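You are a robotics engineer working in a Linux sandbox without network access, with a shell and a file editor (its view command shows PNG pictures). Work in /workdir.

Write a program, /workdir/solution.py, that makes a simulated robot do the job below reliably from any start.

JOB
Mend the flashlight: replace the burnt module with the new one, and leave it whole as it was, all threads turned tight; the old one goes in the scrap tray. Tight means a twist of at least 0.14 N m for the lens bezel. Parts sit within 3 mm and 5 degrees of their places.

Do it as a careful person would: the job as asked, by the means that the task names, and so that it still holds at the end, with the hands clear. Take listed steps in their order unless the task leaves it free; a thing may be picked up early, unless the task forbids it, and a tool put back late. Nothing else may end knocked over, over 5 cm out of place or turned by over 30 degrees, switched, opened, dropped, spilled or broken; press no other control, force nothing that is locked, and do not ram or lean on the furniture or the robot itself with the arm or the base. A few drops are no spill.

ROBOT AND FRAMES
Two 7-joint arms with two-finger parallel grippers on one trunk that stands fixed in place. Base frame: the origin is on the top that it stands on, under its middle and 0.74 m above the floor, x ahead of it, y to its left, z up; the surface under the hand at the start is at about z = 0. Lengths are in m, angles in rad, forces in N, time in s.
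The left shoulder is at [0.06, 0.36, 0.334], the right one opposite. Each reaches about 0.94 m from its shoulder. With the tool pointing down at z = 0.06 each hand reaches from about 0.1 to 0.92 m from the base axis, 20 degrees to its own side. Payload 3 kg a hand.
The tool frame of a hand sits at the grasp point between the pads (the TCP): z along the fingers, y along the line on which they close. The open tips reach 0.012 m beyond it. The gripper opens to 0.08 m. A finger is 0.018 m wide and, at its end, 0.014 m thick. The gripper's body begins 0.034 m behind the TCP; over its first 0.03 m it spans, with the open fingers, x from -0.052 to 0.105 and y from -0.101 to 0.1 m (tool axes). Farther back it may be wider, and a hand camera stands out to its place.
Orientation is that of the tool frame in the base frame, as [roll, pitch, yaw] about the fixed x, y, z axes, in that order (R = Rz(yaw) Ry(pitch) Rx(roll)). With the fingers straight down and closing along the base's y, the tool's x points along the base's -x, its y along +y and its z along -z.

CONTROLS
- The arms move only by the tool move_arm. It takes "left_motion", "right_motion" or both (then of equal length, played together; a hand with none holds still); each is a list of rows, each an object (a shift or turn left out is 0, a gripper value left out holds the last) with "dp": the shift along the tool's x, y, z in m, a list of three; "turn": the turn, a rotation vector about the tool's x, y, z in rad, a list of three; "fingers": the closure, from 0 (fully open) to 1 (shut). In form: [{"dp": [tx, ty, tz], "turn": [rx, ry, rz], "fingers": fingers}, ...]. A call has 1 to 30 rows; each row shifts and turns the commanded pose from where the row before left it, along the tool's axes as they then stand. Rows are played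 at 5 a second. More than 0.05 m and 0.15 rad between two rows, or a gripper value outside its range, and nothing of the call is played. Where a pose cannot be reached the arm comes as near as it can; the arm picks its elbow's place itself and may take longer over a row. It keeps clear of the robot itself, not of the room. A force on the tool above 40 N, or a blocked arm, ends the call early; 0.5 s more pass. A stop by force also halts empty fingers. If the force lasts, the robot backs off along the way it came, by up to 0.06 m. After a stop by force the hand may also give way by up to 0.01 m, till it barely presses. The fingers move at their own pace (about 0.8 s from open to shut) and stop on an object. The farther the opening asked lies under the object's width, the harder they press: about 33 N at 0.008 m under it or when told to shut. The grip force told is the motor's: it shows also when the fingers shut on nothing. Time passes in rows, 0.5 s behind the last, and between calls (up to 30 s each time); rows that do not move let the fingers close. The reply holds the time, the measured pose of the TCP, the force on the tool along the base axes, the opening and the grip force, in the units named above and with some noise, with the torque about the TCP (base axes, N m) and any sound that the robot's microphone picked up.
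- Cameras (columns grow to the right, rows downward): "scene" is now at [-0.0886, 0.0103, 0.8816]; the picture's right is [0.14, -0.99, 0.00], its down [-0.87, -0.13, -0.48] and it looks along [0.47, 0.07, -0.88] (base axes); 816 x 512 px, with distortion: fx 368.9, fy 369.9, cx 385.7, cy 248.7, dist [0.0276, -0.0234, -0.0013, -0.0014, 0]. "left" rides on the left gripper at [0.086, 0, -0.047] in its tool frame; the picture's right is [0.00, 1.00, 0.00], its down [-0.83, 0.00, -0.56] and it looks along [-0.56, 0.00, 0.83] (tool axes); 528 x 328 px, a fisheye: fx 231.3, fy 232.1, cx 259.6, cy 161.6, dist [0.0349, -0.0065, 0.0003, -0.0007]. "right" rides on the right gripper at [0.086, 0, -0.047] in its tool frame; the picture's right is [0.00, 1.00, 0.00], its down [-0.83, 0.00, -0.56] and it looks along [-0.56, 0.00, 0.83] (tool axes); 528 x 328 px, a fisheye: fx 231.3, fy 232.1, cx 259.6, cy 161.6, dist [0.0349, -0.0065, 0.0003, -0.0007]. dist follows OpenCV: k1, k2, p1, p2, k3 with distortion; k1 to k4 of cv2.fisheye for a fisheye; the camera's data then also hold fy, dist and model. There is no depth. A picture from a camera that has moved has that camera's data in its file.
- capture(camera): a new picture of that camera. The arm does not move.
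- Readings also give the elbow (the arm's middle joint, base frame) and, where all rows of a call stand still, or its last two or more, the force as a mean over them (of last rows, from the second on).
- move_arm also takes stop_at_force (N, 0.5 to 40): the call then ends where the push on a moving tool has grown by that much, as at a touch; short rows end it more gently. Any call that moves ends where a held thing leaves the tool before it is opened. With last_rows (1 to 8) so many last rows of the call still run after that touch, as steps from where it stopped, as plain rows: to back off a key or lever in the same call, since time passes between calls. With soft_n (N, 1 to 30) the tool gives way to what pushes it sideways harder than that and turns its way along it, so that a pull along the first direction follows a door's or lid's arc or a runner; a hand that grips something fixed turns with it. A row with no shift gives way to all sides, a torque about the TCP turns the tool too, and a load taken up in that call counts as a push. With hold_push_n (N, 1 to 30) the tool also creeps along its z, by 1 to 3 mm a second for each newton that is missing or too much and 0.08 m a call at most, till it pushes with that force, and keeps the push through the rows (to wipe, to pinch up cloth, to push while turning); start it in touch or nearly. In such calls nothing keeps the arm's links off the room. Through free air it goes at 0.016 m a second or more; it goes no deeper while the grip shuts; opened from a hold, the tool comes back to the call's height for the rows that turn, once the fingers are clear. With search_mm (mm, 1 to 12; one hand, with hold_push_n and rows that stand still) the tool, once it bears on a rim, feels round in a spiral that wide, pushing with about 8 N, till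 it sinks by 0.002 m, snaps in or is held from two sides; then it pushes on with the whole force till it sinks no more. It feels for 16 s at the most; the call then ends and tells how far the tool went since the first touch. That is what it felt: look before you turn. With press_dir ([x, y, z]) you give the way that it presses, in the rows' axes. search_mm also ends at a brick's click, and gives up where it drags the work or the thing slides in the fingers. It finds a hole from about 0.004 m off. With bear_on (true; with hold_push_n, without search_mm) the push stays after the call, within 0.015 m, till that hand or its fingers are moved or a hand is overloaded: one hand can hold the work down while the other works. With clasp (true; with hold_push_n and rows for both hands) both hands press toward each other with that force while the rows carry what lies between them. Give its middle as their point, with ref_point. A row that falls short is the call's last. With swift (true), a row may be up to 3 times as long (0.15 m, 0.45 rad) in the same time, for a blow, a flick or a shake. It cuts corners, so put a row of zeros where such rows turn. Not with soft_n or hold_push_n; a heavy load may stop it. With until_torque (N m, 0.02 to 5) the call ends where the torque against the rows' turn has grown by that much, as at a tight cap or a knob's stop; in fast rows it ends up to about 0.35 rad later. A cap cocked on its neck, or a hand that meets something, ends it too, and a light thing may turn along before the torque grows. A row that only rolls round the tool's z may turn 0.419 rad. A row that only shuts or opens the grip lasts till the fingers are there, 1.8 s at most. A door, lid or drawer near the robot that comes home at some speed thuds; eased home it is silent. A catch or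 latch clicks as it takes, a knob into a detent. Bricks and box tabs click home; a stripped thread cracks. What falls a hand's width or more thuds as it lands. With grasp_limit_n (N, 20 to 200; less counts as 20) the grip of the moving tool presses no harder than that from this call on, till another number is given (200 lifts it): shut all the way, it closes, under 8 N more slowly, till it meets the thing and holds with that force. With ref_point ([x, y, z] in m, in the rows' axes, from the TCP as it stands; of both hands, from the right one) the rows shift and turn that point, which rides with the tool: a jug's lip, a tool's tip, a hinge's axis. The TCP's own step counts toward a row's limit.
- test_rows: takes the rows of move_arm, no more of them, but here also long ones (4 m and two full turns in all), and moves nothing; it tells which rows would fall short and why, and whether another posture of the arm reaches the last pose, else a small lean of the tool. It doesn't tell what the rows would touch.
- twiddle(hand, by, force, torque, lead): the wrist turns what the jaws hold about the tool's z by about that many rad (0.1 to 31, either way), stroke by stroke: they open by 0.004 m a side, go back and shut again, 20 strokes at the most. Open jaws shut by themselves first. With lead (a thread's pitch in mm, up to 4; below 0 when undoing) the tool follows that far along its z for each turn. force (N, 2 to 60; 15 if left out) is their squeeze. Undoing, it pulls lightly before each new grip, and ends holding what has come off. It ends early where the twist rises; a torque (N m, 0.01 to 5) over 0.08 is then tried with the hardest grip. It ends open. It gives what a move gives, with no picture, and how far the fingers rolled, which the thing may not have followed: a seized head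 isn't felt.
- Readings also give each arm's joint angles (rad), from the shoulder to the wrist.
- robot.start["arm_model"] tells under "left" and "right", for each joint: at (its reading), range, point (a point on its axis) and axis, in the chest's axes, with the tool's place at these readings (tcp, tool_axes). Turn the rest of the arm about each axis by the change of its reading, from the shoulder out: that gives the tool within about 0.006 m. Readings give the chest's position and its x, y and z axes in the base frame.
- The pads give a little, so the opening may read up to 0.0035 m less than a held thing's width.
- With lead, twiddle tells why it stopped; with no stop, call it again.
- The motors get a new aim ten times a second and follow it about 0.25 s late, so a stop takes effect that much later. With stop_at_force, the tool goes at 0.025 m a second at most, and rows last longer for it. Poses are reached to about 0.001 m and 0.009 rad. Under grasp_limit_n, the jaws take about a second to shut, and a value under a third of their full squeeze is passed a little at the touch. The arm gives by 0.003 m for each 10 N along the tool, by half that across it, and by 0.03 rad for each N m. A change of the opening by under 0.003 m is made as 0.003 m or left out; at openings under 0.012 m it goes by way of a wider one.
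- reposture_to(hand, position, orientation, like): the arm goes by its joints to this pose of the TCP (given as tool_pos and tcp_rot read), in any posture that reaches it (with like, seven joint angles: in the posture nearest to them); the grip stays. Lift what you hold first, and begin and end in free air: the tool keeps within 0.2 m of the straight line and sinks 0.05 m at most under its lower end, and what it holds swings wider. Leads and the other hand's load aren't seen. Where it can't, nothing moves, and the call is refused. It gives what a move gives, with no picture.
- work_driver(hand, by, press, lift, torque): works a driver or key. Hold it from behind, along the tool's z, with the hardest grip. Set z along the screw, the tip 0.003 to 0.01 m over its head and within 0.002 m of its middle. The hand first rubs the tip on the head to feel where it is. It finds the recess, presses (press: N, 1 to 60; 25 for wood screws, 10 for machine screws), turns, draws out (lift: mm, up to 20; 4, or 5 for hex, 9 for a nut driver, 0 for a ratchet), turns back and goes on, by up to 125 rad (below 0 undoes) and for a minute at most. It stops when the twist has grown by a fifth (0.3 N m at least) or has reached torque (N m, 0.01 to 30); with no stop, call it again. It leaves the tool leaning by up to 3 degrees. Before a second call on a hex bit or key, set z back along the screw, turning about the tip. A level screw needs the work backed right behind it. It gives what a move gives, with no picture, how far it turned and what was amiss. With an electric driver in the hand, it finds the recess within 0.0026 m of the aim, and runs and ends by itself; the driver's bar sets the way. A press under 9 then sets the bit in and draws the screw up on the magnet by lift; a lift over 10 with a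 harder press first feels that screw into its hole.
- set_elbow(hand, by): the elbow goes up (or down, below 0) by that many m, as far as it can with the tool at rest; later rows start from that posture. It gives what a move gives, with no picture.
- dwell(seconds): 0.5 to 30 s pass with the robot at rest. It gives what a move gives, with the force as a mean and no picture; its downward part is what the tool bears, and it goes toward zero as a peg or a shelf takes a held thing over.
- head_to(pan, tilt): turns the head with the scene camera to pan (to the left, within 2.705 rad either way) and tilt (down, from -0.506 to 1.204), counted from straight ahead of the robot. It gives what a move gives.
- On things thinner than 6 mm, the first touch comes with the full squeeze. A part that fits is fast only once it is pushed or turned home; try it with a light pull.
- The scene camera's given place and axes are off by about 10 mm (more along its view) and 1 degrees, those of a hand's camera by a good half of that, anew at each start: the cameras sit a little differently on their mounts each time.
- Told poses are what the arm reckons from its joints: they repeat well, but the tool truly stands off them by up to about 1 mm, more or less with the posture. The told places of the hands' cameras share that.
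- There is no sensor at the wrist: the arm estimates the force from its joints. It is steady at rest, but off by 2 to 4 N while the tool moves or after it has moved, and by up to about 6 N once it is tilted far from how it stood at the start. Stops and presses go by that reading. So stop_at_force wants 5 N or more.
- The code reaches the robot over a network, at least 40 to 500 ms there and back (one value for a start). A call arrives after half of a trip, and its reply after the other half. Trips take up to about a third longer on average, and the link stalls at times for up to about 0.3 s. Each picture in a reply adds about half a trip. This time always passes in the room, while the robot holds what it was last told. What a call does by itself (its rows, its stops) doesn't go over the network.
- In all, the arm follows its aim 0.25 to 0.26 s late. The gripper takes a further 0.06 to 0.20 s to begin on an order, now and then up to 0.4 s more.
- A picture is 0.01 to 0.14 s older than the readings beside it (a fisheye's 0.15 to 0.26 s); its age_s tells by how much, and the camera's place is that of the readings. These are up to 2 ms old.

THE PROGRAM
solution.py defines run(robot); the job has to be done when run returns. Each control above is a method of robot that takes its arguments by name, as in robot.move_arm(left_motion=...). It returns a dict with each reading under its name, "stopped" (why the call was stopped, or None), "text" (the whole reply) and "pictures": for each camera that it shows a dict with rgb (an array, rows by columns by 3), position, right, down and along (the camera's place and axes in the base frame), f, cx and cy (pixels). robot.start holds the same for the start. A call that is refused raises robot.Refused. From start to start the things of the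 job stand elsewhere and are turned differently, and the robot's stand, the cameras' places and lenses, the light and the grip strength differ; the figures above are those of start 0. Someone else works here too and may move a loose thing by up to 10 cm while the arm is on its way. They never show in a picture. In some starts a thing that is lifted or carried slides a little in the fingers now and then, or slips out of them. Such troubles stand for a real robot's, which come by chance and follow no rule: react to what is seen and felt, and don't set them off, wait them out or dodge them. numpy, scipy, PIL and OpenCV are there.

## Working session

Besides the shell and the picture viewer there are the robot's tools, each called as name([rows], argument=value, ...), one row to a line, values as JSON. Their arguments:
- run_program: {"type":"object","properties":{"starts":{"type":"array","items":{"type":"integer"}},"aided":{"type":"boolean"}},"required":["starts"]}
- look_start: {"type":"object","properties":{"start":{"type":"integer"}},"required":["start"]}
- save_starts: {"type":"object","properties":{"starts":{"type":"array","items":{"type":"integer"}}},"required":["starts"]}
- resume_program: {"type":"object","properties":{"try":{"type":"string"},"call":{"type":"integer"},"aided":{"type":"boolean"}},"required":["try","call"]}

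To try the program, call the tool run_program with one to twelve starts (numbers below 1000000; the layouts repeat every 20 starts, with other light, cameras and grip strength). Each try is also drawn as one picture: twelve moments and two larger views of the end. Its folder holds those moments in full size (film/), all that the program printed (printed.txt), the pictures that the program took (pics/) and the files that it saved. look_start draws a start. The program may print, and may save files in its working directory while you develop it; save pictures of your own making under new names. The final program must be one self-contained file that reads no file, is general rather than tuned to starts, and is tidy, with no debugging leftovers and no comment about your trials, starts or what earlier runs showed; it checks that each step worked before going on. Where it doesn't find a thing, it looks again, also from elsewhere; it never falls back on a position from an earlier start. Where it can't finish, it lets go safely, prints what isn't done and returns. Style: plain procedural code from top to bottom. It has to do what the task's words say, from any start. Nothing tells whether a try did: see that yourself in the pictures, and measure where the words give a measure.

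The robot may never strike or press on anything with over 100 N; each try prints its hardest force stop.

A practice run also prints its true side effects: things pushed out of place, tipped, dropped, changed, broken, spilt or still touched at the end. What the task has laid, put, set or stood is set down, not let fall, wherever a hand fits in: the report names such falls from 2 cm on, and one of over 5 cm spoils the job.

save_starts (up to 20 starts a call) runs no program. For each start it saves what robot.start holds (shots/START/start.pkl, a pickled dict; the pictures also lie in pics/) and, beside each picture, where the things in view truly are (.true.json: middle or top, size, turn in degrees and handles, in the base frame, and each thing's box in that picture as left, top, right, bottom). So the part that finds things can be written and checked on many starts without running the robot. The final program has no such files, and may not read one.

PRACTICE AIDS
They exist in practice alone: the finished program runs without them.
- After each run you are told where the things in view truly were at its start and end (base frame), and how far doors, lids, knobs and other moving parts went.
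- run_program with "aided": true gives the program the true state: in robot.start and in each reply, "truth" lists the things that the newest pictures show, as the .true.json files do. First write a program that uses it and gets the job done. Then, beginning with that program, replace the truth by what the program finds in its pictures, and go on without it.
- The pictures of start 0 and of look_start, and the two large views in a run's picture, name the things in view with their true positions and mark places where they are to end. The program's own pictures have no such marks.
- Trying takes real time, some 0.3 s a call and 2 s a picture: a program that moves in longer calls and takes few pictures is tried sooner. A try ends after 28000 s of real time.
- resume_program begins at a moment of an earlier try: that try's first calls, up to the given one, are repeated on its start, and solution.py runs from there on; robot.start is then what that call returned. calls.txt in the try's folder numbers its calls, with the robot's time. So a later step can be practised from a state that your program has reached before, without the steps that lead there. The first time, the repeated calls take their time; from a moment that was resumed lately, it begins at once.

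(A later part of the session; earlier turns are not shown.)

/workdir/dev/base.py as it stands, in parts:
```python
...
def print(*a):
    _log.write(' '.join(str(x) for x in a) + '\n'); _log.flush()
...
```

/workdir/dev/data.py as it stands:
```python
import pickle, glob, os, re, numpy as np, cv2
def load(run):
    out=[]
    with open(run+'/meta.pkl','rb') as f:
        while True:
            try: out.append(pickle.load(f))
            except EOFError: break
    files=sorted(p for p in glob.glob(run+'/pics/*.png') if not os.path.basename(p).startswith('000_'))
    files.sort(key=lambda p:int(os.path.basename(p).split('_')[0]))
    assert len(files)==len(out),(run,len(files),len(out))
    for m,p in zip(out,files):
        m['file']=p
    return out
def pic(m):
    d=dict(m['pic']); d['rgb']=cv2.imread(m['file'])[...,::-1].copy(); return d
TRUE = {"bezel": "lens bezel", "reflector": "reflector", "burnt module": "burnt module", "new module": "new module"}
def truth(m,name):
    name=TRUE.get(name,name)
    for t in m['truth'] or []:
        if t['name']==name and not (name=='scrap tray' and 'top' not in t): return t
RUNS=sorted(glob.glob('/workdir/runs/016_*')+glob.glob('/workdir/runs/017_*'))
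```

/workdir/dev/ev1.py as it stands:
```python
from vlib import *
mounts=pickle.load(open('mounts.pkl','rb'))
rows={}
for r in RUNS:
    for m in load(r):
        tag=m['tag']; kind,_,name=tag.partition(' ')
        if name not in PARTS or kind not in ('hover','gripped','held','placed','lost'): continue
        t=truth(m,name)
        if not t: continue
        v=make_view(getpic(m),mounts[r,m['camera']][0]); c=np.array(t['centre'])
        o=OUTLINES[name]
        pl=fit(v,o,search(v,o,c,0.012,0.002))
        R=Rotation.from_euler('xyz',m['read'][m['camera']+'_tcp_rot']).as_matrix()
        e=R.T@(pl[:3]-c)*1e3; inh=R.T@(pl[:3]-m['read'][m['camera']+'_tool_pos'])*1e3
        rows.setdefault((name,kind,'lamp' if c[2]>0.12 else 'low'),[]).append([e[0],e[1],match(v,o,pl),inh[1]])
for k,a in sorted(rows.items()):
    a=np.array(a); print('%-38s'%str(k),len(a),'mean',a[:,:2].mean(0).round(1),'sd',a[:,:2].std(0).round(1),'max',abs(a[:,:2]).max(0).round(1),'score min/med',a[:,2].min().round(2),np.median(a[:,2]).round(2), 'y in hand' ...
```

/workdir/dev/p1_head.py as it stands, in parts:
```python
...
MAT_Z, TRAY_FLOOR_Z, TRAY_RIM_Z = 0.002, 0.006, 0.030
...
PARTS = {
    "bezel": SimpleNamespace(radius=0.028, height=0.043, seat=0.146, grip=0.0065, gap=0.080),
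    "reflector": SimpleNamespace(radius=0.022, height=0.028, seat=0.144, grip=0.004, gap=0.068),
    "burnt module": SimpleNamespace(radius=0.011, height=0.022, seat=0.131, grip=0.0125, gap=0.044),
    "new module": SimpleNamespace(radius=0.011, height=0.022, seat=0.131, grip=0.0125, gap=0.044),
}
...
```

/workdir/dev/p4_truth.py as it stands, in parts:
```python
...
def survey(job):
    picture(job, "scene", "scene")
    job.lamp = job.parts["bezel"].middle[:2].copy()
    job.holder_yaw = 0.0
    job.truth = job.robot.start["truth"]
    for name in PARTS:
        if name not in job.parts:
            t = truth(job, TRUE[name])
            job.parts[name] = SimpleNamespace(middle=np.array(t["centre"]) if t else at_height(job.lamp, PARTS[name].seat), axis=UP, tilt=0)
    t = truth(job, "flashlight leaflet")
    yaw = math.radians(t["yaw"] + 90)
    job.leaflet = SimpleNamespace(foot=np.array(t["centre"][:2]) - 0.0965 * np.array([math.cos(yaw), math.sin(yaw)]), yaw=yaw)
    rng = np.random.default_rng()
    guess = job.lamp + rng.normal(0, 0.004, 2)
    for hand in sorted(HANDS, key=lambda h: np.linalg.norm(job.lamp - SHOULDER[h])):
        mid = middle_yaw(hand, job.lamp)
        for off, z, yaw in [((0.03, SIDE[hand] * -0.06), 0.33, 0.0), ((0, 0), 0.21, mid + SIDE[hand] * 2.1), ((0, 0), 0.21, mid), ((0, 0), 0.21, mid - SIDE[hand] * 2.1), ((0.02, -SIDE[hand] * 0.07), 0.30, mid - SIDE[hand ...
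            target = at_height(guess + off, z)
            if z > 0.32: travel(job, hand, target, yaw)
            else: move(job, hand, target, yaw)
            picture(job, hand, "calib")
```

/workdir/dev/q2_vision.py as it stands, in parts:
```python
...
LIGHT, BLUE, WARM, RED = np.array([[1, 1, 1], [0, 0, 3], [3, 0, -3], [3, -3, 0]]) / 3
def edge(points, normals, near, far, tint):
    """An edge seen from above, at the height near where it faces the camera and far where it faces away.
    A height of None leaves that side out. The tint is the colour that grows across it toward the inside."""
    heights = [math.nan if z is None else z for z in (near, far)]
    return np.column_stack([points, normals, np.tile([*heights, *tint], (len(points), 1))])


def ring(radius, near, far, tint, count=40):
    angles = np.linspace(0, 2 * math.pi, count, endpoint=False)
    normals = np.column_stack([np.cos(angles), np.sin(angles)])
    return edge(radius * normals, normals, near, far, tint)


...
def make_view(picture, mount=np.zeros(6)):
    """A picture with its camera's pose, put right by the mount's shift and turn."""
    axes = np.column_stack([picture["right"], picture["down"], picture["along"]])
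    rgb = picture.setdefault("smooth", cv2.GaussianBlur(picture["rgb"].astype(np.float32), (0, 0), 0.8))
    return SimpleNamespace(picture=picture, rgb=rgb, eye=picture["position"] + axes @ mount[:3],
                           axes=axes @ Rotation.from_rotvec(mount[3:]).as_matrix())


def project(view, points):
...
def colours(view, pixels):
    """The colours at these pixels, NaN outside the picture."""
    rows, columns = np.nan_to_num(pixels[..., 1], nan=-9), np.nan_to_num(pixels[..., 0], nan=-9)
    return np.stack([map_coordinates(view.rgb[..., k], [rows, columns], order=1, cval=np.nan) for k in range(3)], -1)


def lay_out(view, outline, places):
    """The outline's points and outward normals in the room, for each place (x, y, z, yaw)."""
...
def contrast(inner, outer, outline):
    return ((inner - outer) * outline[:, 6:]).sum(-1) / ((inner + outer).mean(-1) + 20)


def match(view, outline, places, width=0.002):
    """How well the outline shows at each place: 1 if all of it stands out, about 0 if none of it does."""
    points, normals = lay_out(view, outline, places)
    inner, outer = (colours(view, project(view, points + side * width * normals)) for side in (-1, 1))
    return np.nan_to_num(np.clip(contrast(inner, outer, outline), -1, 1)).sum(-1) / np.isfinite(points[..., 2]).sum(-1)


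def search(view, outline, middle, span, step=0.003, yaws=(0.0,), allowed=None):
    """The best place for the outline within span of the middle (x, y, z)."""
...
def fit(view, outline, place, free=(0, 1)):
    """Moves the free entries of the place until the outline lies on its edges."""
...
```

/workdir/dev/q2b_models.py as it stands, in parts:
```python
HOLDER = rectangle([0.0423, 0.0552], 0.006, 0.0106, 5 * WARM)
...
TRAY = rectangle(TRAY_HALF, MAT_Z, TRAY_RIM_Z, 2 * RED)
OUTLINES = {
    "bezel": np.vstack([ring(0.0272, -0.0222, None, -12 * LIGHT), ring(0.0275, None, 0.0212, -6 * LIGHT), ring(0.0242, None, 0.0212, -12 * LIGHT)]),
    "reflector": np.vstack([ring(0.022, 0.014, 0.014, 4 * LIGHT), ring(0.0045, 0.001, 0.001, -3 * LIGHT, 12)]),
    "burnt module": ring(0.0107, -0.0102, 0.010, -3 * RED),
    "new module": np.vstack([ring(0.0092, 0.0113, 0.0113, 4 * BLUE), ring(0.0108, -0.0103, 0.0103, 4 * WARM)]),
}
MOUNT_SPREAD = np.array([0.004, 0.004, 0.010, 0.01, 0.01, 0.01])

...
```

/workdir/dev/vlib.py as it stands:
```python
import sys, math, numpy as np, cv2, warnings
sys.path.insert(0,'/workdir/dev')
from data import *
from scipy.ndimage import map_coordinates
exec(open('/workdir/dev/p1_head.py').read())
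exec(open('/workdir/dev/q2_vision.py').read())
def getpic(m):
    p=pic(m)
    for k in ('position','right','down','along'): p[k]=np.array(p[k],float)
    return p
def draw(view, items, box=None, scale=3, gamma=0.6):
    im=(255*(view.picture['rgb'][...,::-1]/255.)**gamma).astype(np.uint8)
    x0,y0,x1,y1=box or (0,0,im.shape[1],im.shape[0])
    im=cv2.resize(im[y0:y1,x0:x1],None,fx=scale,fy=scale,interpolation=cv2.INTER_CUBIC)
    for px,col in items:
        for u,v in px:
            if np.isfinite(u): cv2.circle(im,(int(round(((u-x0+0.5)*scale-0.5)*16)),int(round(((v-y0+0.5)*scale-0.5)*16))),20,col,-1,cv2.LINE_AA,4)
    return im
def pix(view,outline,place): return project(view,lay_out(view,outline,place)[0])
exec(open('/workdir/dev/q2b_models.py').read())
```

View /workdir/my/s1.png

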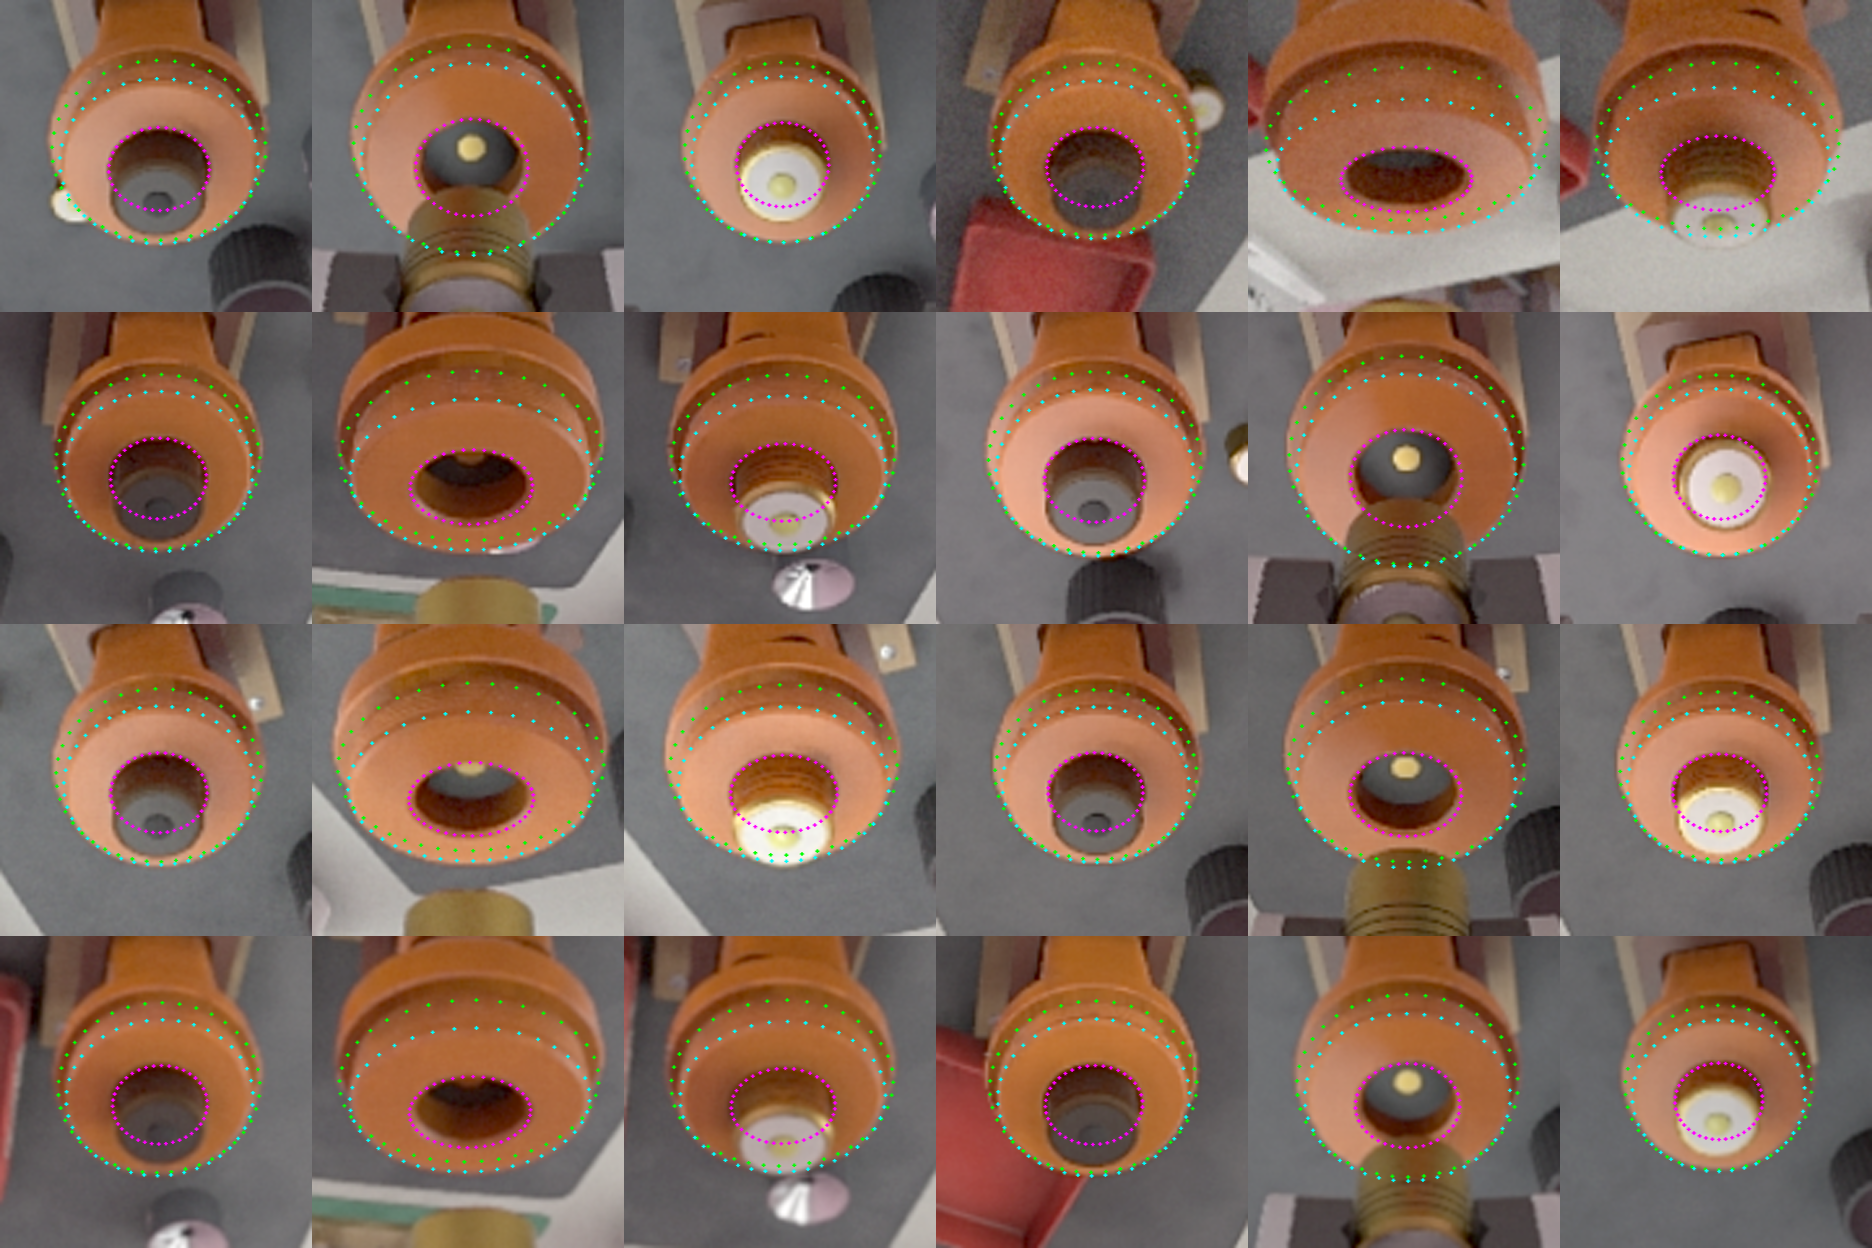

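```bash
cd /workdir/dev; cat > ev4.py <<'E'
from vlib import *
import json,time
mounts=pickle.load(open('mounts.pkl','rb'))
LAMP=np.vstack([ring(0.0222,0.1565,0.1565,3*LIGHT,56),HOLDER])
def second(v,o,mid,span,step,yaws,true,excl):
    return search(v,o,mid,span,step,yaws,lambda p:np.linalg.norm(p[:,:2]-true[:2],axis=1)>excl)
S=[]
for r in RUNS:
    m=load(r)[0]; S.append((r[-7:],getpic(m),np.array(truth(m,'bezel')['centre'])))
for s in range(0,20,2):
    st=pickle.load(open(f'/workdir/shots/{s}/start.pkl','rb')); tr=json.load(open(f'/workdir/shots/{s}/pics/000_scene.true.json'))
    tr=tr if isinstance(tr,list) else tr.get('things',tr)
    t=[t for t in tr if t['name']=='lens bezel']
    if t:
        p=st['pictures']['scene']
        for k in ('position','right','down','along'): p[k]=np.array(p[k],float)
        S.append((s,p,np.array(t[0]['centre'])))
for n,p,c in S:
    v=make_view(p); t0=time.time()
    o=OUTLINES['reflector'][:40]
    o=np.vstack([ring(0.0222,0.1565,0.1565,3*LIGHT,24),ring(0.027,0.117,None,-2*WARM,24),ring(0.028,None,0.163,-0*LIGHT,2)])
    a=search(v,LAMP,[0.4,0,0],0.35,0.005); t1=time.time()-t0
    b=second(v,LAMP,[0.4,0,0],0.35,0.005,(0,),a,0.04)
    print(n,((a[:2]-c[:2])*1e3).round(0),match(v,LAMP,a,0.004).round(2),'false',match(v,LAMP,b,0.004).round(2),b[:2].round(2),round(t1,1))
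E
python3 ev4.py
```

```text
_start1 [15.  5.] 0.87 false 0.33 [ 0.4  -0.16] 0.3
start11 [0. 0.] 0.86 false 0.34 [0.27 0.21] 0.3
start22 [-5.  5.] 0.88 false 0.35 [ 0.45 -0.1 ] 0.3
start23 [15.  0.] 0.88 false 0.46 [0.38 0.15] 0.3
start24 [0. 0.] 0.89 false 0.46 [0.31 0.24] 0.3
start25 [10.  0.] 0.78 false 0.36 [ 0.43 -0.18] 0.3
start26 [  5. -25.] 0.79 false 0.45 [0.43 0.14] 0.3
start27 [10. 20.] 0.8 false 0.34 [ 0.4  -0.13] 0.3
start28 [10. 10.] 0.83 false 0.37 [0.35 0.18] 0.3
start29 [0. 0.] 0.85 false 0.4 [0.4  0.17] 0.3
start30 [-5.  0.] 0.74 false 0.3 [ 0.4  -0.11] 0.3
start32 [-10.   5.] 0.8 false 0.4 [ 0.21 -0.02] 0.3
start33 [10. 10.] 0.87 false 0.33 [ 0.41 -0.15] 0.3
start35 [-10.  25.] 0.77 false 0.34 [ 0.34 -0.13] 0.3
0 [ 5. -5.] 0.92 false 0.32 [ 0.46 -0.18] 0.3
2 [15. 20.] 0.84 false 0.35 [ 0.46 -0.1 ] 0.3
4 [20. 15.] 0.89 false 0.39 [0.32 0.27] 0.3
6 [ 25. -10.] 0.79 false 0.48 [0.46 0.16] 0.3
8 [ 0. -5.] 0.85 false 0.36 [0.35 0.15] 0.3
10 [-15. -20.] 0.82 false 0.33 [ 0.39 -0.13] 0.3
12 [15.  5.] 0.87 false 0.39 [ 0.24 -0.02] 0.3
14 [25. -5.] 0.76 false 0.34 [0.31 0.17] 0.3
16 [ -5. -15.] 0.92 false 0.49 [0.31 0.34] 0.3
18 [5. 5.] 0.74 false 0.35 [ 0.4  -0.04] 0.3
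```

```bash
cd /workdir/dev; cat > ev5.py <<'E'
from vlib import *
mounts=pickle.load(open('mounts.pkl','rb'))
LEAF=edge(np.column_stack([np.zeros(40),np.linspace(-0.15,0.15,40)]),np.tile([-1,0],(40,1)),MAT_Z,MAT_Z,2*LIGHT)
for r in RUNS:
    ms=load(r); st=None
    t=truth(ms[0],'scrap tray'); tt=np.array(t['top'])
    lf=[truth(m,'flashlight leaflet') for m in ms]; lf=[l for l in lf if l][0]
    ly=math.radians(lf['yaw']+90); foot=np.array(lf['centre'][:2])-0.0965*np.array([math.cos(ly),math.sin(ly)])
    line=''
    for m in [m for m in ms if m['tag']=='calib'][:5:4]:
        mo,pl=mounts[r,m['camera']]; v=make_view(getpic(m),mo)
        a=fit(v,TRAY,search(v,TRAY,[*pl[:2],0],0.25,0.008,np.arange(0,math.pi,0.13)),(0,1,3))
        b=search(v,TRAY,[*pl[:2],0],0.25,0.008,np.arange(0,math.pi,0.13),lambda p:np.linalg.norm(p[:,:2]-tt[:2],axis=1)>0.05)
        dy=(math.degrees(a[3])-t['yaw']+90)%180-90
        line+=' | tray %s %.1f s %.2f f %.2f'%(((a[:2]-tt[:2])*1e3).round(0),dy,match(v,TRAY,a,0.004),match(v,TRAY,b,0.004))
        a=search(v,LEAF,[pl[0]+0.19,pl[1],0],0.12,0.006,np.arange(-0.5,0.51,0.04),lambda p:abs(p[:,1]-pl[1])<0.004)
        a=fit(v,LEAF,a,(0,3))
        line+=' leaf %.0f %.1f s %.2f'%((a[:2]-foot)@[math.cos(ly),math.sin(ly)]*1e3,math.degrees(a[3]-ly),match(v,LEAF,a,0.004))
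    print(r[-7:],line)
E
time python3 ev5.py
cat > ev6.py <<'E'
from vlib import *
mounts=pickle.load(open('mounts.pkl','rb'))
Z={'bezel':0.0235,'reflector':0.016,'new module':0.013}
res={}; bad=[]
for r in RUNS:
    ms=load(r)
    lf=[truth(m,'flashlight leaflet') for m in ms]; lf=[l for l in lf if l][0]
    ly=math.radians(lf['yaw']+90); n=np.array([math.cos(ly),math.sin(ly)]); foot=np.array(lf['centre'][:2])-0.0965*n
    for i,m in enumerate(ms):
        if m['camera']=='scene' or m['tag'].split()[0] in('gripped','held'): continue
        if m['tag']=='calib' and i%5 not in (0,1): continue
        mo,pl=mounts[r,m['camera']]; v=make_view(getpic(m),mo)
        for name in Z:
            t=truth(m,name); o=OUTLINES[name]
            c=np.array(t['centre']) if t else np.array([9,9,9.])
            ok=lambda p:((p[:,:2]-foot)@n<-PARTS[name].radius)&(p[:,0]>0.1)&(np.linalg.norm(p[:,:2]-c[:2],axis=1)>0.025 if c[2]<0.1 else True)&(np.linalg.norm(p[:,:2]-pl[:2],axis=1)>0.05)
            b=fit(v,o,search(v,o,[*pl[:2],Z[name]],0.28,0.004,allowed=ok)); f=match(v,o,b)
            s=np.nan
            if c[2]<0.1:
                a=fit(v,o,search(v,o,c,0.008,0.004)); s=match(v,o,a)
            res.setdefault(name,[]).append((s,f,np.linalg.norm(v.eye-c)))
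            bad.append((name,f,m['file'],b,mo,m))
for name,a in res.items():
    a=np.array(a); s=a[np.isfinite(a[:,0])]
    print(name,'true pct 5/10/25/50',np.percentile(s[:,0],[5,10,25,50]).round(2),'false pct 50/90/99/100',np.percentile(a[:,1],[50,90,99,100]).round(2))
rows=[]
for name in Z:
    ims=[]
    for _,f,fn,b,mo,m in sorted([x for x in bad if x[0]==name],key=lambda x:-x[1])[:40:5]:
        v=make_view(getpic(m),mo); u=project(v,b[:3]).astype(int); u=np.clip(u,[60,60],[468,268])
        im=draw(v,[(pix(v,OUTLINES[name],b),(0,255,0))],(u[0]-60,u[1]-60,u[0]+60,u[1]+60),2); cv2.putText(im,'%.2f'%f,(5,20),0,0.6,(0,255,255),2); ims.append(im)
    rows.append(np.hstack(ims))
cv2.imwrite('/workdir/my/s1.png',np.vstack(rows))
E
time python3 ev6.py
```

```text
_start1  | tray [-1.  0.] 0.3 s 0.80 f 0.22 leaf 2 0.5 s 0.97 | tray [-2.  0.] -0.1 s 0.93 f 0.31 leaf 0 0.4 s 0.32
start11  | tray [-0.  2.] -0.1 s 0.96 f 0.23 leaf 2 -0.4 s 0.91 | tray [-1.  2.] -0.7 s 0.86 f 0.21 leaf -2 0.8 s 0.07
start22  | tray [-2. -1.] -0.5 s 0.88 f 0.20 leaf -0 0.1 s 0.93 | tray [-2. -0.] -0.9 s 0.93 f 0.23 leaf -106 -27.3 s 0.11
start23  | tray [-0. -1.] 0.1 s 0.97 f 0.27 leaf 1 -0.3 s 0.89 | tray [-1.  0.] 0.0 s 0.90 f 0.27 leaf -1 -0.1 s 0.44
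start24  | tray [ 0. -1.] -0.3 s 1.00 f 0.31 leaf 2 -0.3 s 0.91 | tray [ 0. -0.] -0.5 s 0.99 f 0.23 leaf -106 -17.1 s 0.05
start25  | tray [-1.  0.] -0.7 s 0.91 f 0.34 leaf 1 -0.1 s 0.81 | tray [-2.  2.] -0.2 s 0.88 f 0.28 leaf -93 28.4 s 0.09
start26  | tray [-1. -1.] 0.1 s 0.73 f 0.29 leaf 2 -0.5 s 0.97 | tray [0. 0.] 0.3 s 0.56 f 0.17 leaf -121 4.2 s 0.13
start27  | tray [1. 1.] -0.3 s 1.00 f 0.32 leaf 2 -0.4 s 0.95 | tray [-0.  0.] -0.4 s 0.99 f 0.24 leaf -88 -3.3 s 0.07
start28  | tray [0. 1.] -0.1 s 1.00 f 0.25 leaf 2 -0.1 s 0.93 | tray [0. 1.] -0.0 s 0.93 f 0.27 leaf 0 -0.2 s 0.23
start29  | tray [-1. -1.] 0.0 s 0.84 f 0.35 leaf 2 0.3 s 0.96 | tray [-1.  1.] 0.1 s 0.94 f 0.32 leaf 1 0.0 s 0.19
start30  | tray [ 1. -1.] -0.6 s 0.91 f 0.31 leaf 2 -0.5 s 0.87 | tray [-0.  1.] -0.5 s 0.89 f 0.33 leaf -90 -20.9 s 0.06
start32  | tray [0. 0.] -0.2 s 0.51 f 0.22 leaf 2 -0.3 s 0.91 | tray [-1. -1.] 0.5 s 0.69 f 0.18 leaf 0 -0.1 s 0.27
start33  | tray [-0.  0.] -0.0 s 0.89 f 0.24 leaf 1 -0.3 s 0.97 | tray [-1. -0.] -0.2 s 0.93 f 0.23 leaf -96 22.5 s 0.05
start35  | tray [-1.  1.] -0.3 s 0.99 f 0.30 leaf 1 -0.2 s 0.89 | tray [-0.  1.] 0.2 s 0.90 f 0.29 leaf -0 -0.1 s 0.90
bezel true pct 5/10/25/50 [0.   0.   0.27 0.67] false pct 50/90/99/100 [0.48 0.61 0.69 0.71]
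reflector true pct 5/10/25/50 [0.   0.   0.15 0.89] false pct 50/90/99/100 [0.31 0.4  0.53 0.66]
new module true pct 5/10/25/50 [0.   0.01 0.28 0.72] false pct 50/90/99/100 [0.36 0.43 0.48 0.69]
real	0m43.163s
user	0m37.196s
sys	0m6.169s

real	1m51.872s
user	1m39.132s
sys	0m12.913s
```

View /workdir/my/s1.png

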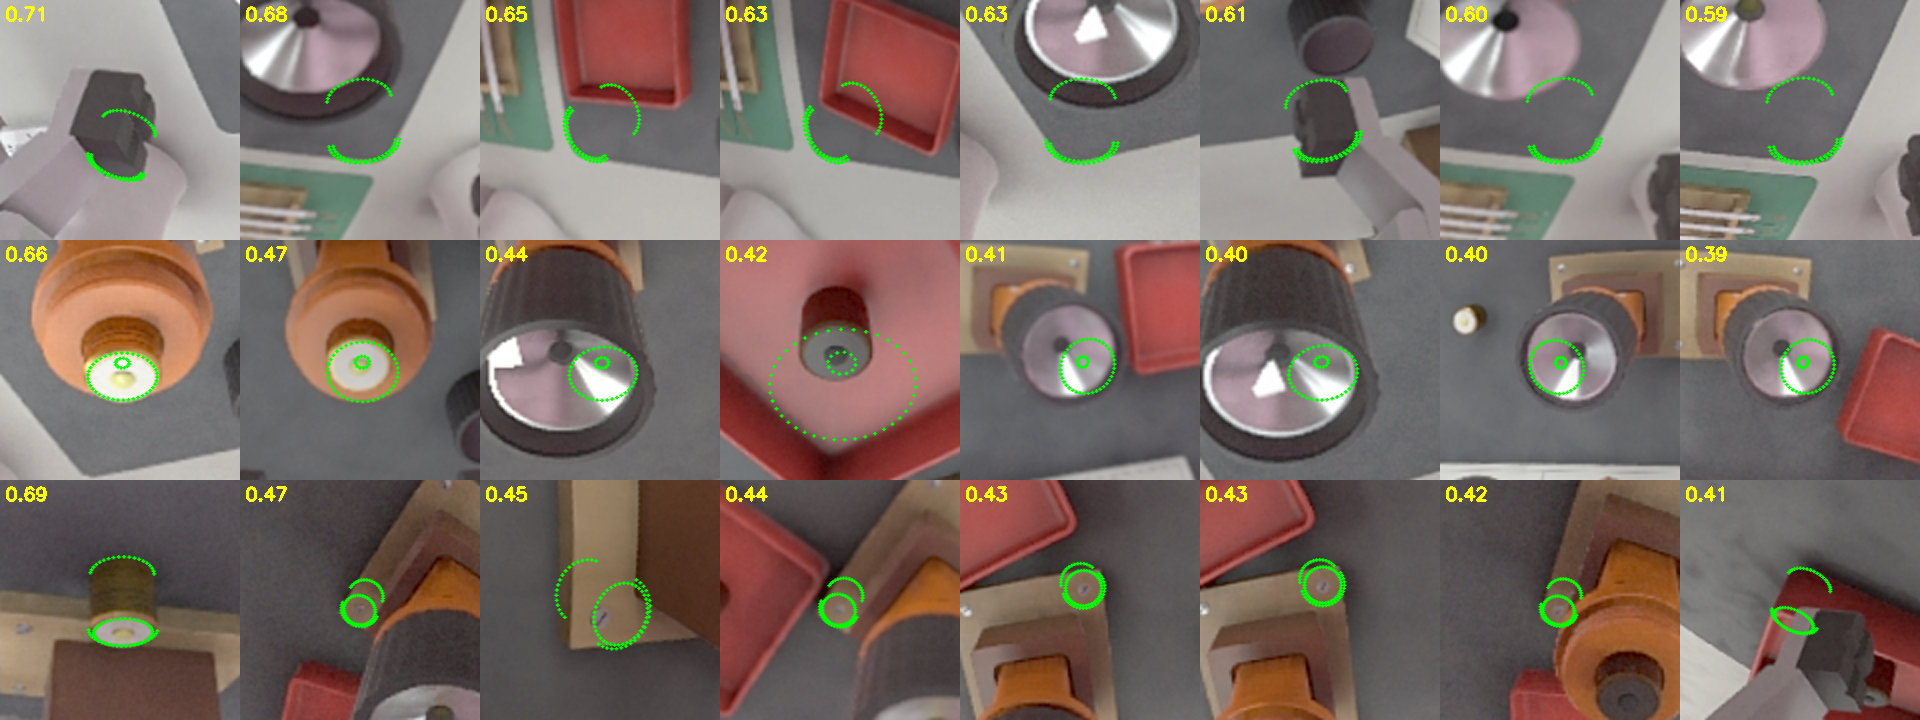

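```bash
cd /workdir/dev; cat > ev7.py <<'E'
from vlib import *
mounts=pickle.load(open('mounts.pkl','rb'))
S=[]
for r in RUNS:
    for m in load(r):
        t=truth(m,'bezel')
        if m['camera']=='scene' or not t or t['centre'][2]>0.03 or m['tag'].split()[0] in('gripped','held'): continue
        v=make_view(getpic(m),mounts[r,m['camera']][0]); c=np.array([*t['centre'][:2],0.0235,0])
        u=project(v,c[:3])
        if not(40<u[0]<490 and 30<u[1]<215): continue
        S.append((v,c,np.linalg.norm(v.eye-c[:3]),m['tag']))
near=[s for s in S if s[3].endswith('bezel') and s[2]<0.2]; far=[s for s in S if s[2]>0.2]
print(len(near),len(far))
for lab,o in [('foot',ring(0.0272,-0.0222,None,-LIGHT)),('top far',ring(0.0275,None,0.0212,-LIGHT)),('lip far',ring(0.0242,None,0.0212,-LIGHT)),('lip near',ring(0.024,0.021,None,-LIGHT)),('top near',ring(0.0275,0.0212,None,LIGHT)),('wide far',ring(0.026,None,0.0212,-LIGHT)),
   ('lip far red',ring(0.0242,None,0.0212,RED)),('lip near red',ring(0.024,0.021,None,RED))]:
  for w in (0.001,0.002,0.004):
    line='%-12s w%.0f'%(lab,w*1e3)
    for G in (near,far):
        a=[]
        for v,c,_,_ in G:
            P,N=lay_out(v,o,c); k=contrast(colours(v,project(v,P-w*N)),colours(v,project(v,P+w*N)),o); a.append(np.nanmedian(k))
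        line+='   '+str(np.nanpercentile(a,[5,25,50,75,95]).round(3))
    print(line)
ims=[]
for v,c,d,tag in far[::len(far)//24][:24]:
    u=np.clip(project(v,c[:3]).astype(int),[45,45],[483,283]); ims.append(draw(v,[],(u[0]-45,u[1]-45,u[0]+45,u[1]+45),2.5))
cv2.imwrite('/workdir/my/s1.png',np.vstack([np.hstack(ims[k:k+8]) for k in range(0,24,8)]))
E
python3 ev7.py 2>&1 | grep -v Warn
```

```text
30 39
foot         w1   [0.061 0.115 0.14  0.156 0.184]   [-0.     0.109  0.133  0.154  0.183]
foot         w2   [0.111 0.178 0.211 0.23  0.242]   [0.001 0.217 0.248 0.275 0.316]
foot         w4   [0.163 0.214 0.237 0.26  0.29 ]   [0.006 0.317 0.365 0.401 0.43 ]
top far      w1   [0.027 0.042 0.057 0.07  0.096]   [0.017 0.039 0.054 0.066 0.097]
top far      w2   [0.053 0.081 0.1   0.125 0.19 ]   [0.047 0.091 0.105 0.135 0.202]
top far      w4   [0.222 0.272 0.287 0.35  0.447]   [0.143 0.221 0.249 0.27  0.392]
lip far      w1   [0.076 0.179 0.197 0.284 0.388]   [0.082 0.107 0.123 0.142 0.243]
lip far      w2   [0.097 0.195 0.263 0.422 0.508]   [0.152 0.195 0.215 0.257 0.398]
lip far      w4   [0.043 0.169 0.221 0.402 0.445]   [0.212 0.269 0.294 0.338 0.45 ]
lip near     w1   [-0.041  0.025  0.071  0.127  0.204]   [0.002 0.037 0.051 0.094 0.167]
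lip near     w2   [-0.05   0.025  0.102  0.155  0.277]   [0.001 0.064 0.081 0.157 0.237]
lip near     w4   [-0.105 -0.047  0.058  0.093  0.172]   [-0.005  0.063  0.082  0.13   0.187]
top near     w1   [0.002 0.029 0.063 0.091 0.164]   [-0.01   0.027  0.063  0.108  0.235]
top near     w2   [0.017 0.063 0.08  0.115 0.184]   [-0.021  0.041  0.104  0.18   0.325]
top near     w4   [-0.094 -0.044  0.014  0.066  0.161]   [-0.092 -0.002  0.106  0.147  0.295]
wide far     w1   [0.045 0.07  0.095 0.113 0.167]   [0.039 0.08  0.094 0.108 0.157]
wide far     w2   [0.141 0.187 0.222 0.287 0.343]   [0.103 0.164 0.185 0.205 0.294]
wide far     w4   [0.189 0.273 0.326 0.444 0.533]   [0.222 0.274 0.311 0.342 0.461]
lip far red  w1   [-0.016  0.005  0.008  0.019  0.042]   [-0.009  0.011  0.015  0.019  0.023]
lip far red  w2   [0.007 0.021 0.031 0.042 0.061]   [-0.018  0.023  0.029  0.037  0.043]
lip far red  w4   [0.048 0.064 0.072 0.079 0.086]   [-0.022  0.044  0.051  0.063  0.07 ]
lip near red w1   [-0.005  0.004  0.02   0.036  0.058]   [0.003 0.014 0.021 0.024 0.028]
lip near red w2   [-0.013  0.005  0.028  0.05   0.082]   [0.005 0.029 0.041 0.046 0.053]
lip near red w4   [-0.005  0.009  0.03   0.073  0.102]   [0.008 0.049 0.073 0.086 0.098]
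```

View /workdir/my/s1.png

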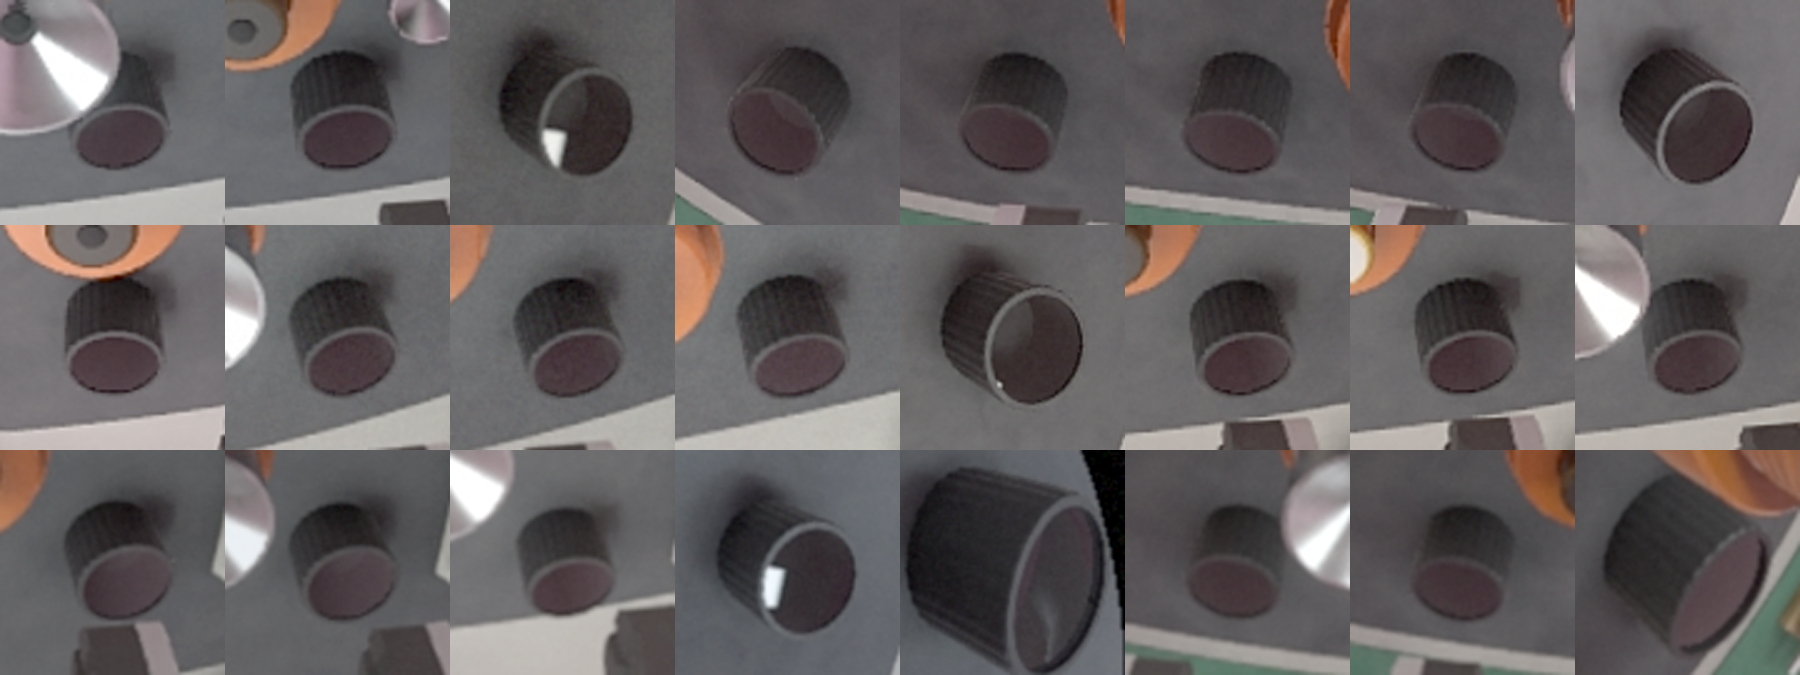

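```bash
cd /workdir/dev; python3 - <<'E'
s=open('q2b_models.py').read()
a=s.index('OUTLINES = {'); b=s.index('MOUNT_SPREAD')
s=s[:a]+'''OUTLINES = {
    "bezel": np.vstack([ring(0.0272, -0.0222, None, -10 * LIGHT, 60), ring(0.0242, 0.021, 0.0212, -12 * LIGHT), ring(0.0275, 0.0212, None, 15 * LIGHT)]),
    "reflector": np.vstack([ring(0.022, 0.014, 0.014, 4 * LIGHT), ring(0.0045, 0.001, 0.001, -3 * LIGHT, 12)]),
    "burnt module": ring(0.0107, -0.0102, 0.010, -3 * RED),
    "new module": np.vstack([ring(0.0092, 0.0113, 0.0113, 3 * BLUE), ring(0.0035, 0.012, 0.012, 5 * WARM, 16), ring(0.0108, -0.0103, None, 4 * WARM, 16)]),
}
'''+s[b:]
open('q2b_models.py','w').write(s)
s=open('ev6.py').read()
s=s.replace("            if c[2]<0.1:\n","            u=project(v,c)\n            if c[2]<0.1 and 40<u[0]<490 and 30<u[1]<215:\n")
open('ev6.py','w').write(s)
E
python3 ev1.py | grep -E "hover|placed"; python3 ev6.py
```

```text
('bezel', 'hover', 'lamp')             14 mean [-2.4  0.6] sd [1.8 0.5] max [5.2 1.6] score min/med 0.4 0.47 y in hand 0.72 0.66
('bezel', 'hover', 'low')              15 mean [-0.1  0.2] sd [0.8 1. ] max [2.1 3.8] score min/med 0.33 0.71 y in hand 0.05 1.1
('bezel', 'placed', 'low')             14 mean [-0.4  0.1] sd [0.6 0.5] max [1.7 0.9] score min/med 0.37 0.61 y in hand 0.09 0.8
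('burnt module', 'hover', 'lamp')      14 mean [-0.1 -0. ] sd [0.6 0.4] max [1.4 0.8] score min/med 0.64 0.7 y in hand -0.06 0.83
('burnt module', 'placed', 'low')      14 mean [ 0.2 -0.1] sd [0.5 0.6] max [1.1 1.2] score min/med 0.79 0.97 y in hand -0.01 0.84
('new module', 'hover', 'low')         17 mean [-0.2 -0.5] sd [1.9 2.1] max [7.5 8.6] score min/med 0.18 0.97 y in hand 3.6 12.34
('new module', 'placed', 'lamp')       14 mean [0.2 0.1] sd [0.8 0.6] max [2.6 1.1] score min/med 0.54 0.81 y in hand 0.45 0.81
('reflector', 'hover', 'lamp')         14 mean [0.2 0.1] sd [0.5 0.6] max [1.3 1.3] score min/med 0.53 0.95 y in hand 0.2 0.65
('reflector', 'hover', 'low')          16 mean [-0.1  0.1] sd [0.7 0.5] max [1.5 1.1] score min/med 0.95 1.0 y in hand -3.36 13.75
('reflector', 'placed', 'lamp')        14 mean [0.2 0.1] sd [0.6 0.5] max [1.4 0.9] score min/med 0.69 0.77 y in hand -0.03 0.95
('reflector', 'placed', 'low')         14 mean [-0.  0.] sd [0.6 0.4] max [1.5 0.8] score min/med 0.97 1.0 y in hand -0.05 0.66
bezel true pct 5/10/25/50 [0.36 0.39 0.55 0.73] false pct 50/90/99/100 [0.3  0.39 0.47 0.53]
reflector true pct 5/10/25/50 [0.67 0.76 0.96 0.99] false pct 50/90/99/100 [0.31 0.4  0.53 0.66]
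new module true pct 5/10/25/50 [0.11 0.17 0.63 0.84] false pct 50/90/99/100 [0.31 0.39 0.47 0.97]
```

View /workdir/my/s1.png

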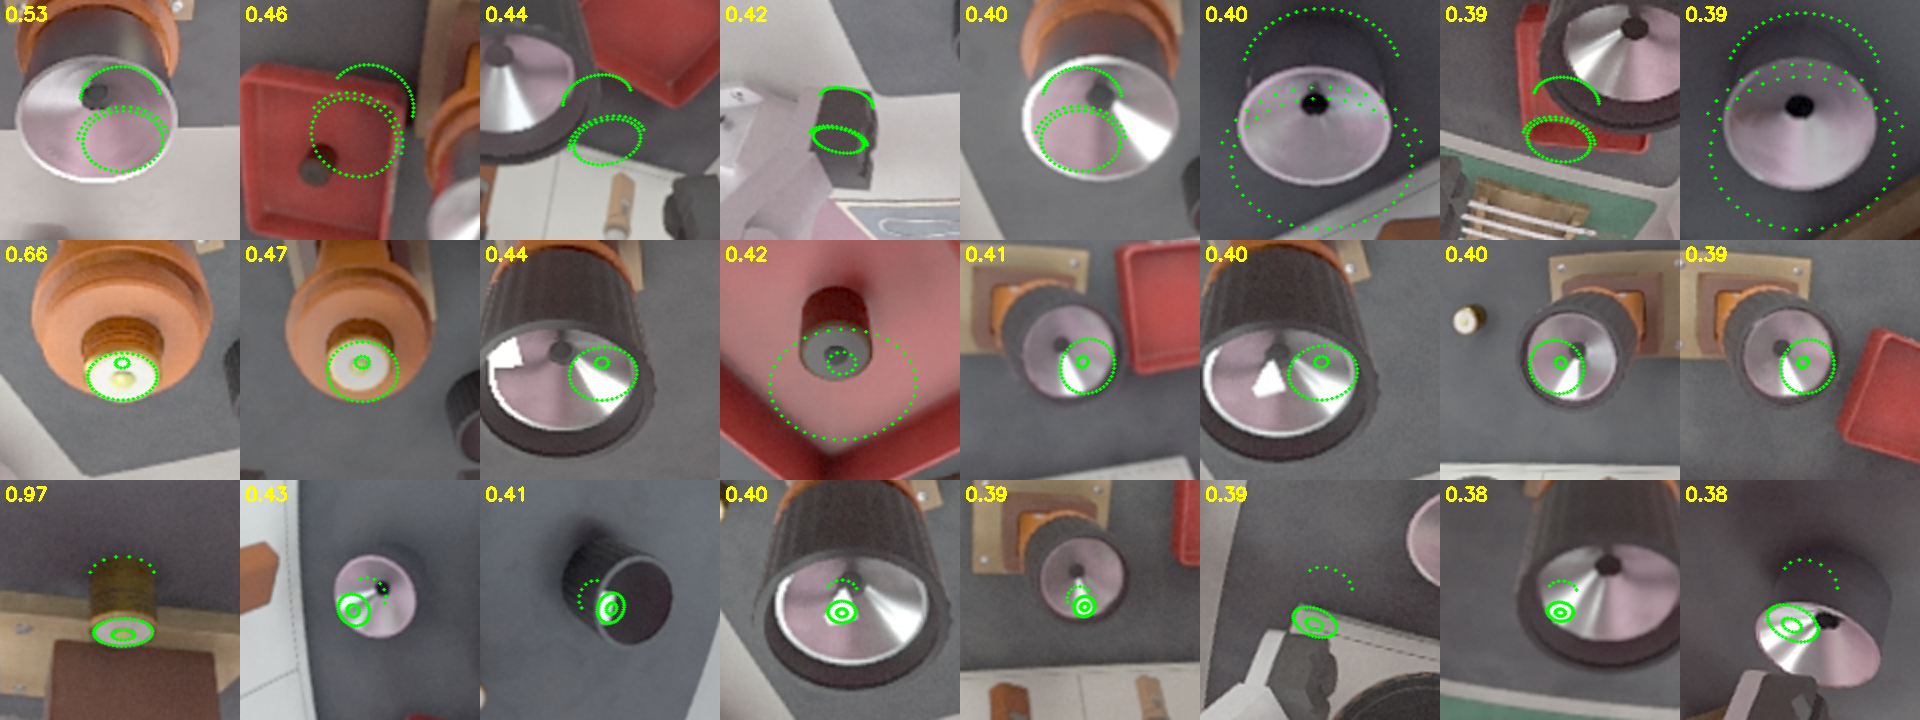

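```bash
cd /workdir/dev; cat > ev8.py <<'E'
from vlib import *
mounts=pickle.load(open('mounts.pkl','rb'))
S=[]
for r in RUNS:
    ms=load(r)
    lf=[truth(m,'flashlight leaflet') for m in ms]; lf=[l for l in lf if l][0]
    ly=math.radians(lf['yaw']+90); n=np.array([math.cos(ly),math.sin(ly)]); foot=np.array(lf['centre'][:2])-0.0965*n
    for m in ms:
        t=truth(m,'bezel')
        if m['camera']=='scene' or not t or t['centre'][2]>0.03 or m['tag'].split()[0] in('gripped','held'): continue
        mo,pl=mounts[r,m['camera']]
        v=make_view(getpic(m),mo); c=np.array([*t['centre'][:2],0.0235,0])
        u=project(v,c[:3])
        S.append((v,c,np.linalg.norm(v.eye-c[:3]),m['tag'],40<u[0]<490 and 30<u[1]<215,foot,n,pl))
near=[s for s in S if s[4] and s[3].endswith('bezel') and s[2]<0.2]; far=[s for s in S if s[4] and s[2]>0.2]
def sil(g1,g2,r2,n1=60,n2=40): return np.vstack([ring(0.0272,-0.0222,None,-g1*LIGHT,n1),ring(r2,None,0.0212,-g2*LIGHT,n2)])
V={'sil 10/10 .0242':sil(10,10,0.0242),'sil 8/8 .025':sil(8,8,0.025),'sil 15/15 .0245':sil(15,15,0.0245),
   '+lipnear red':np.vstack([sil(10,10,0.0244),ring(0.024,0.021,0.021,30*RED,24)]),
   '+topnear':np.vstack([sil(10,10,0.0244),ring(0.0275,0.0212,None,12*LIGHT,24)])}
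for lab,o in V.items():
  for w in (0.002,0.003):
    line='%-16s w%.0f'%(lab,w*1e3)
    for G in (near,far):
        a=[];e=[]
        for v,c,*_ in G:
            p=fit(v,o,search(v,o,c[:3]+[0.001,0.0015,0],0.012,0.004)); a.append(match(v,o,p,w)); e.append(np.linalg.norm(p[:2]-c[:2])*1e3)
        line+='  s'+str(np.percentile(a,[0,10,50]).round(2))+' e'+str(np.percentile(e,[50,90,100]).round(1))
    f=[]
    for v,c,d,tag,vis,foot,n,pl in S[::3]:
        ok=lambda p:((p[:,:2]-foot)@n<-0.028)&(p[:,0]>0.1)&(np.linalg.norm(p[:,:2]-c[:2],axis=1)>0.025)&(np.linalg.norm(p[:,:2]-pl[:2],axis=1)>0.07)&(project(v,p[:,:3])[:,1]<215)
        f.append(match(v,o,fit(v,o,search(v,o,[*pl[:2],0.0235],0.28,0.004,allowed=ok)),w))
    print(line,'false',np.percentile(f,[50,90,100]).round(2))
E
python3 ev8.py 2>&1 | grep -v Warn
```

```text
sil 10/10 .0242  w2  s[0.58 0.69 0.79] e[0.7 1.3 4.6]  s[0.5  0.71 0.99] e[1.3 1.7 2. ] false [0.48 0.62 0.73]
sil 10/10 .0242  w3  s[0.56 0.69 0.87] e[0.7 1.3 4.6]  s[0.5  0.73 1.  ] e[1.3 1.7 2. ] false [0.54 0.68 0.79]
sil 8/8 .025     w2  s[0.65 0.74 0.85] e[1.  1.8 3.3]  s[0.47 0.69 0.97] e[1.1 1.6 2. ] false [0.45 0.57 0.7 ]
sil 8/8 .025     w3  s[0.67 0.71 0.88] e[1.  1.8 3.3]  s[0.46 0.72 0.99] e[1.1 1.6 2. ] false [0.5  0.63 0.79]
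sil 15/15 .0245  w2  s[0.59 0.72 0.83] e[0.7 1.3 7. ]  s[0.51 0.73 1.  ] e[1.2 1.7 1.9] false [0.52 0.67 0.76]
sil 15/15 .0245  w3  s[0.58 0.64 0.9 ] e[0.7 1.3 7. ]  s[0.48 0.74 1.  ] e[1.2 1.7 1.9] false [0.59 0.72 0.81]
+lipnear red     w2  s[0.55 0.7  0.83] e[0.7 3.2 4.2]  s[0.51 0.61 0.95] e[1.  1.7 2. ] false [0.33 0.48 0.67]
+lipnear red     w3  s[0.61 0.71 0.89] e[0.7 3.2 4.2]  s[0.52 0.63 0.97] e[1.  1.7 2. ] false [0.38 0.52 0.75]
+topnear         w2  s[0.45 0.66 0.74] e[0.7 1.4 4.4]  s[0.34 0.61 0.87] e[1.1 1.6 1.8] false [0.42 0.53 0.6 ]
+topnear         w3  s[0.54 0.64 0.79] e[0.7 1.4 4.4]  s[0.31 0.62 0.86] e[1.1 1.6 1.8] false [0.45 0.6  0.65]
```

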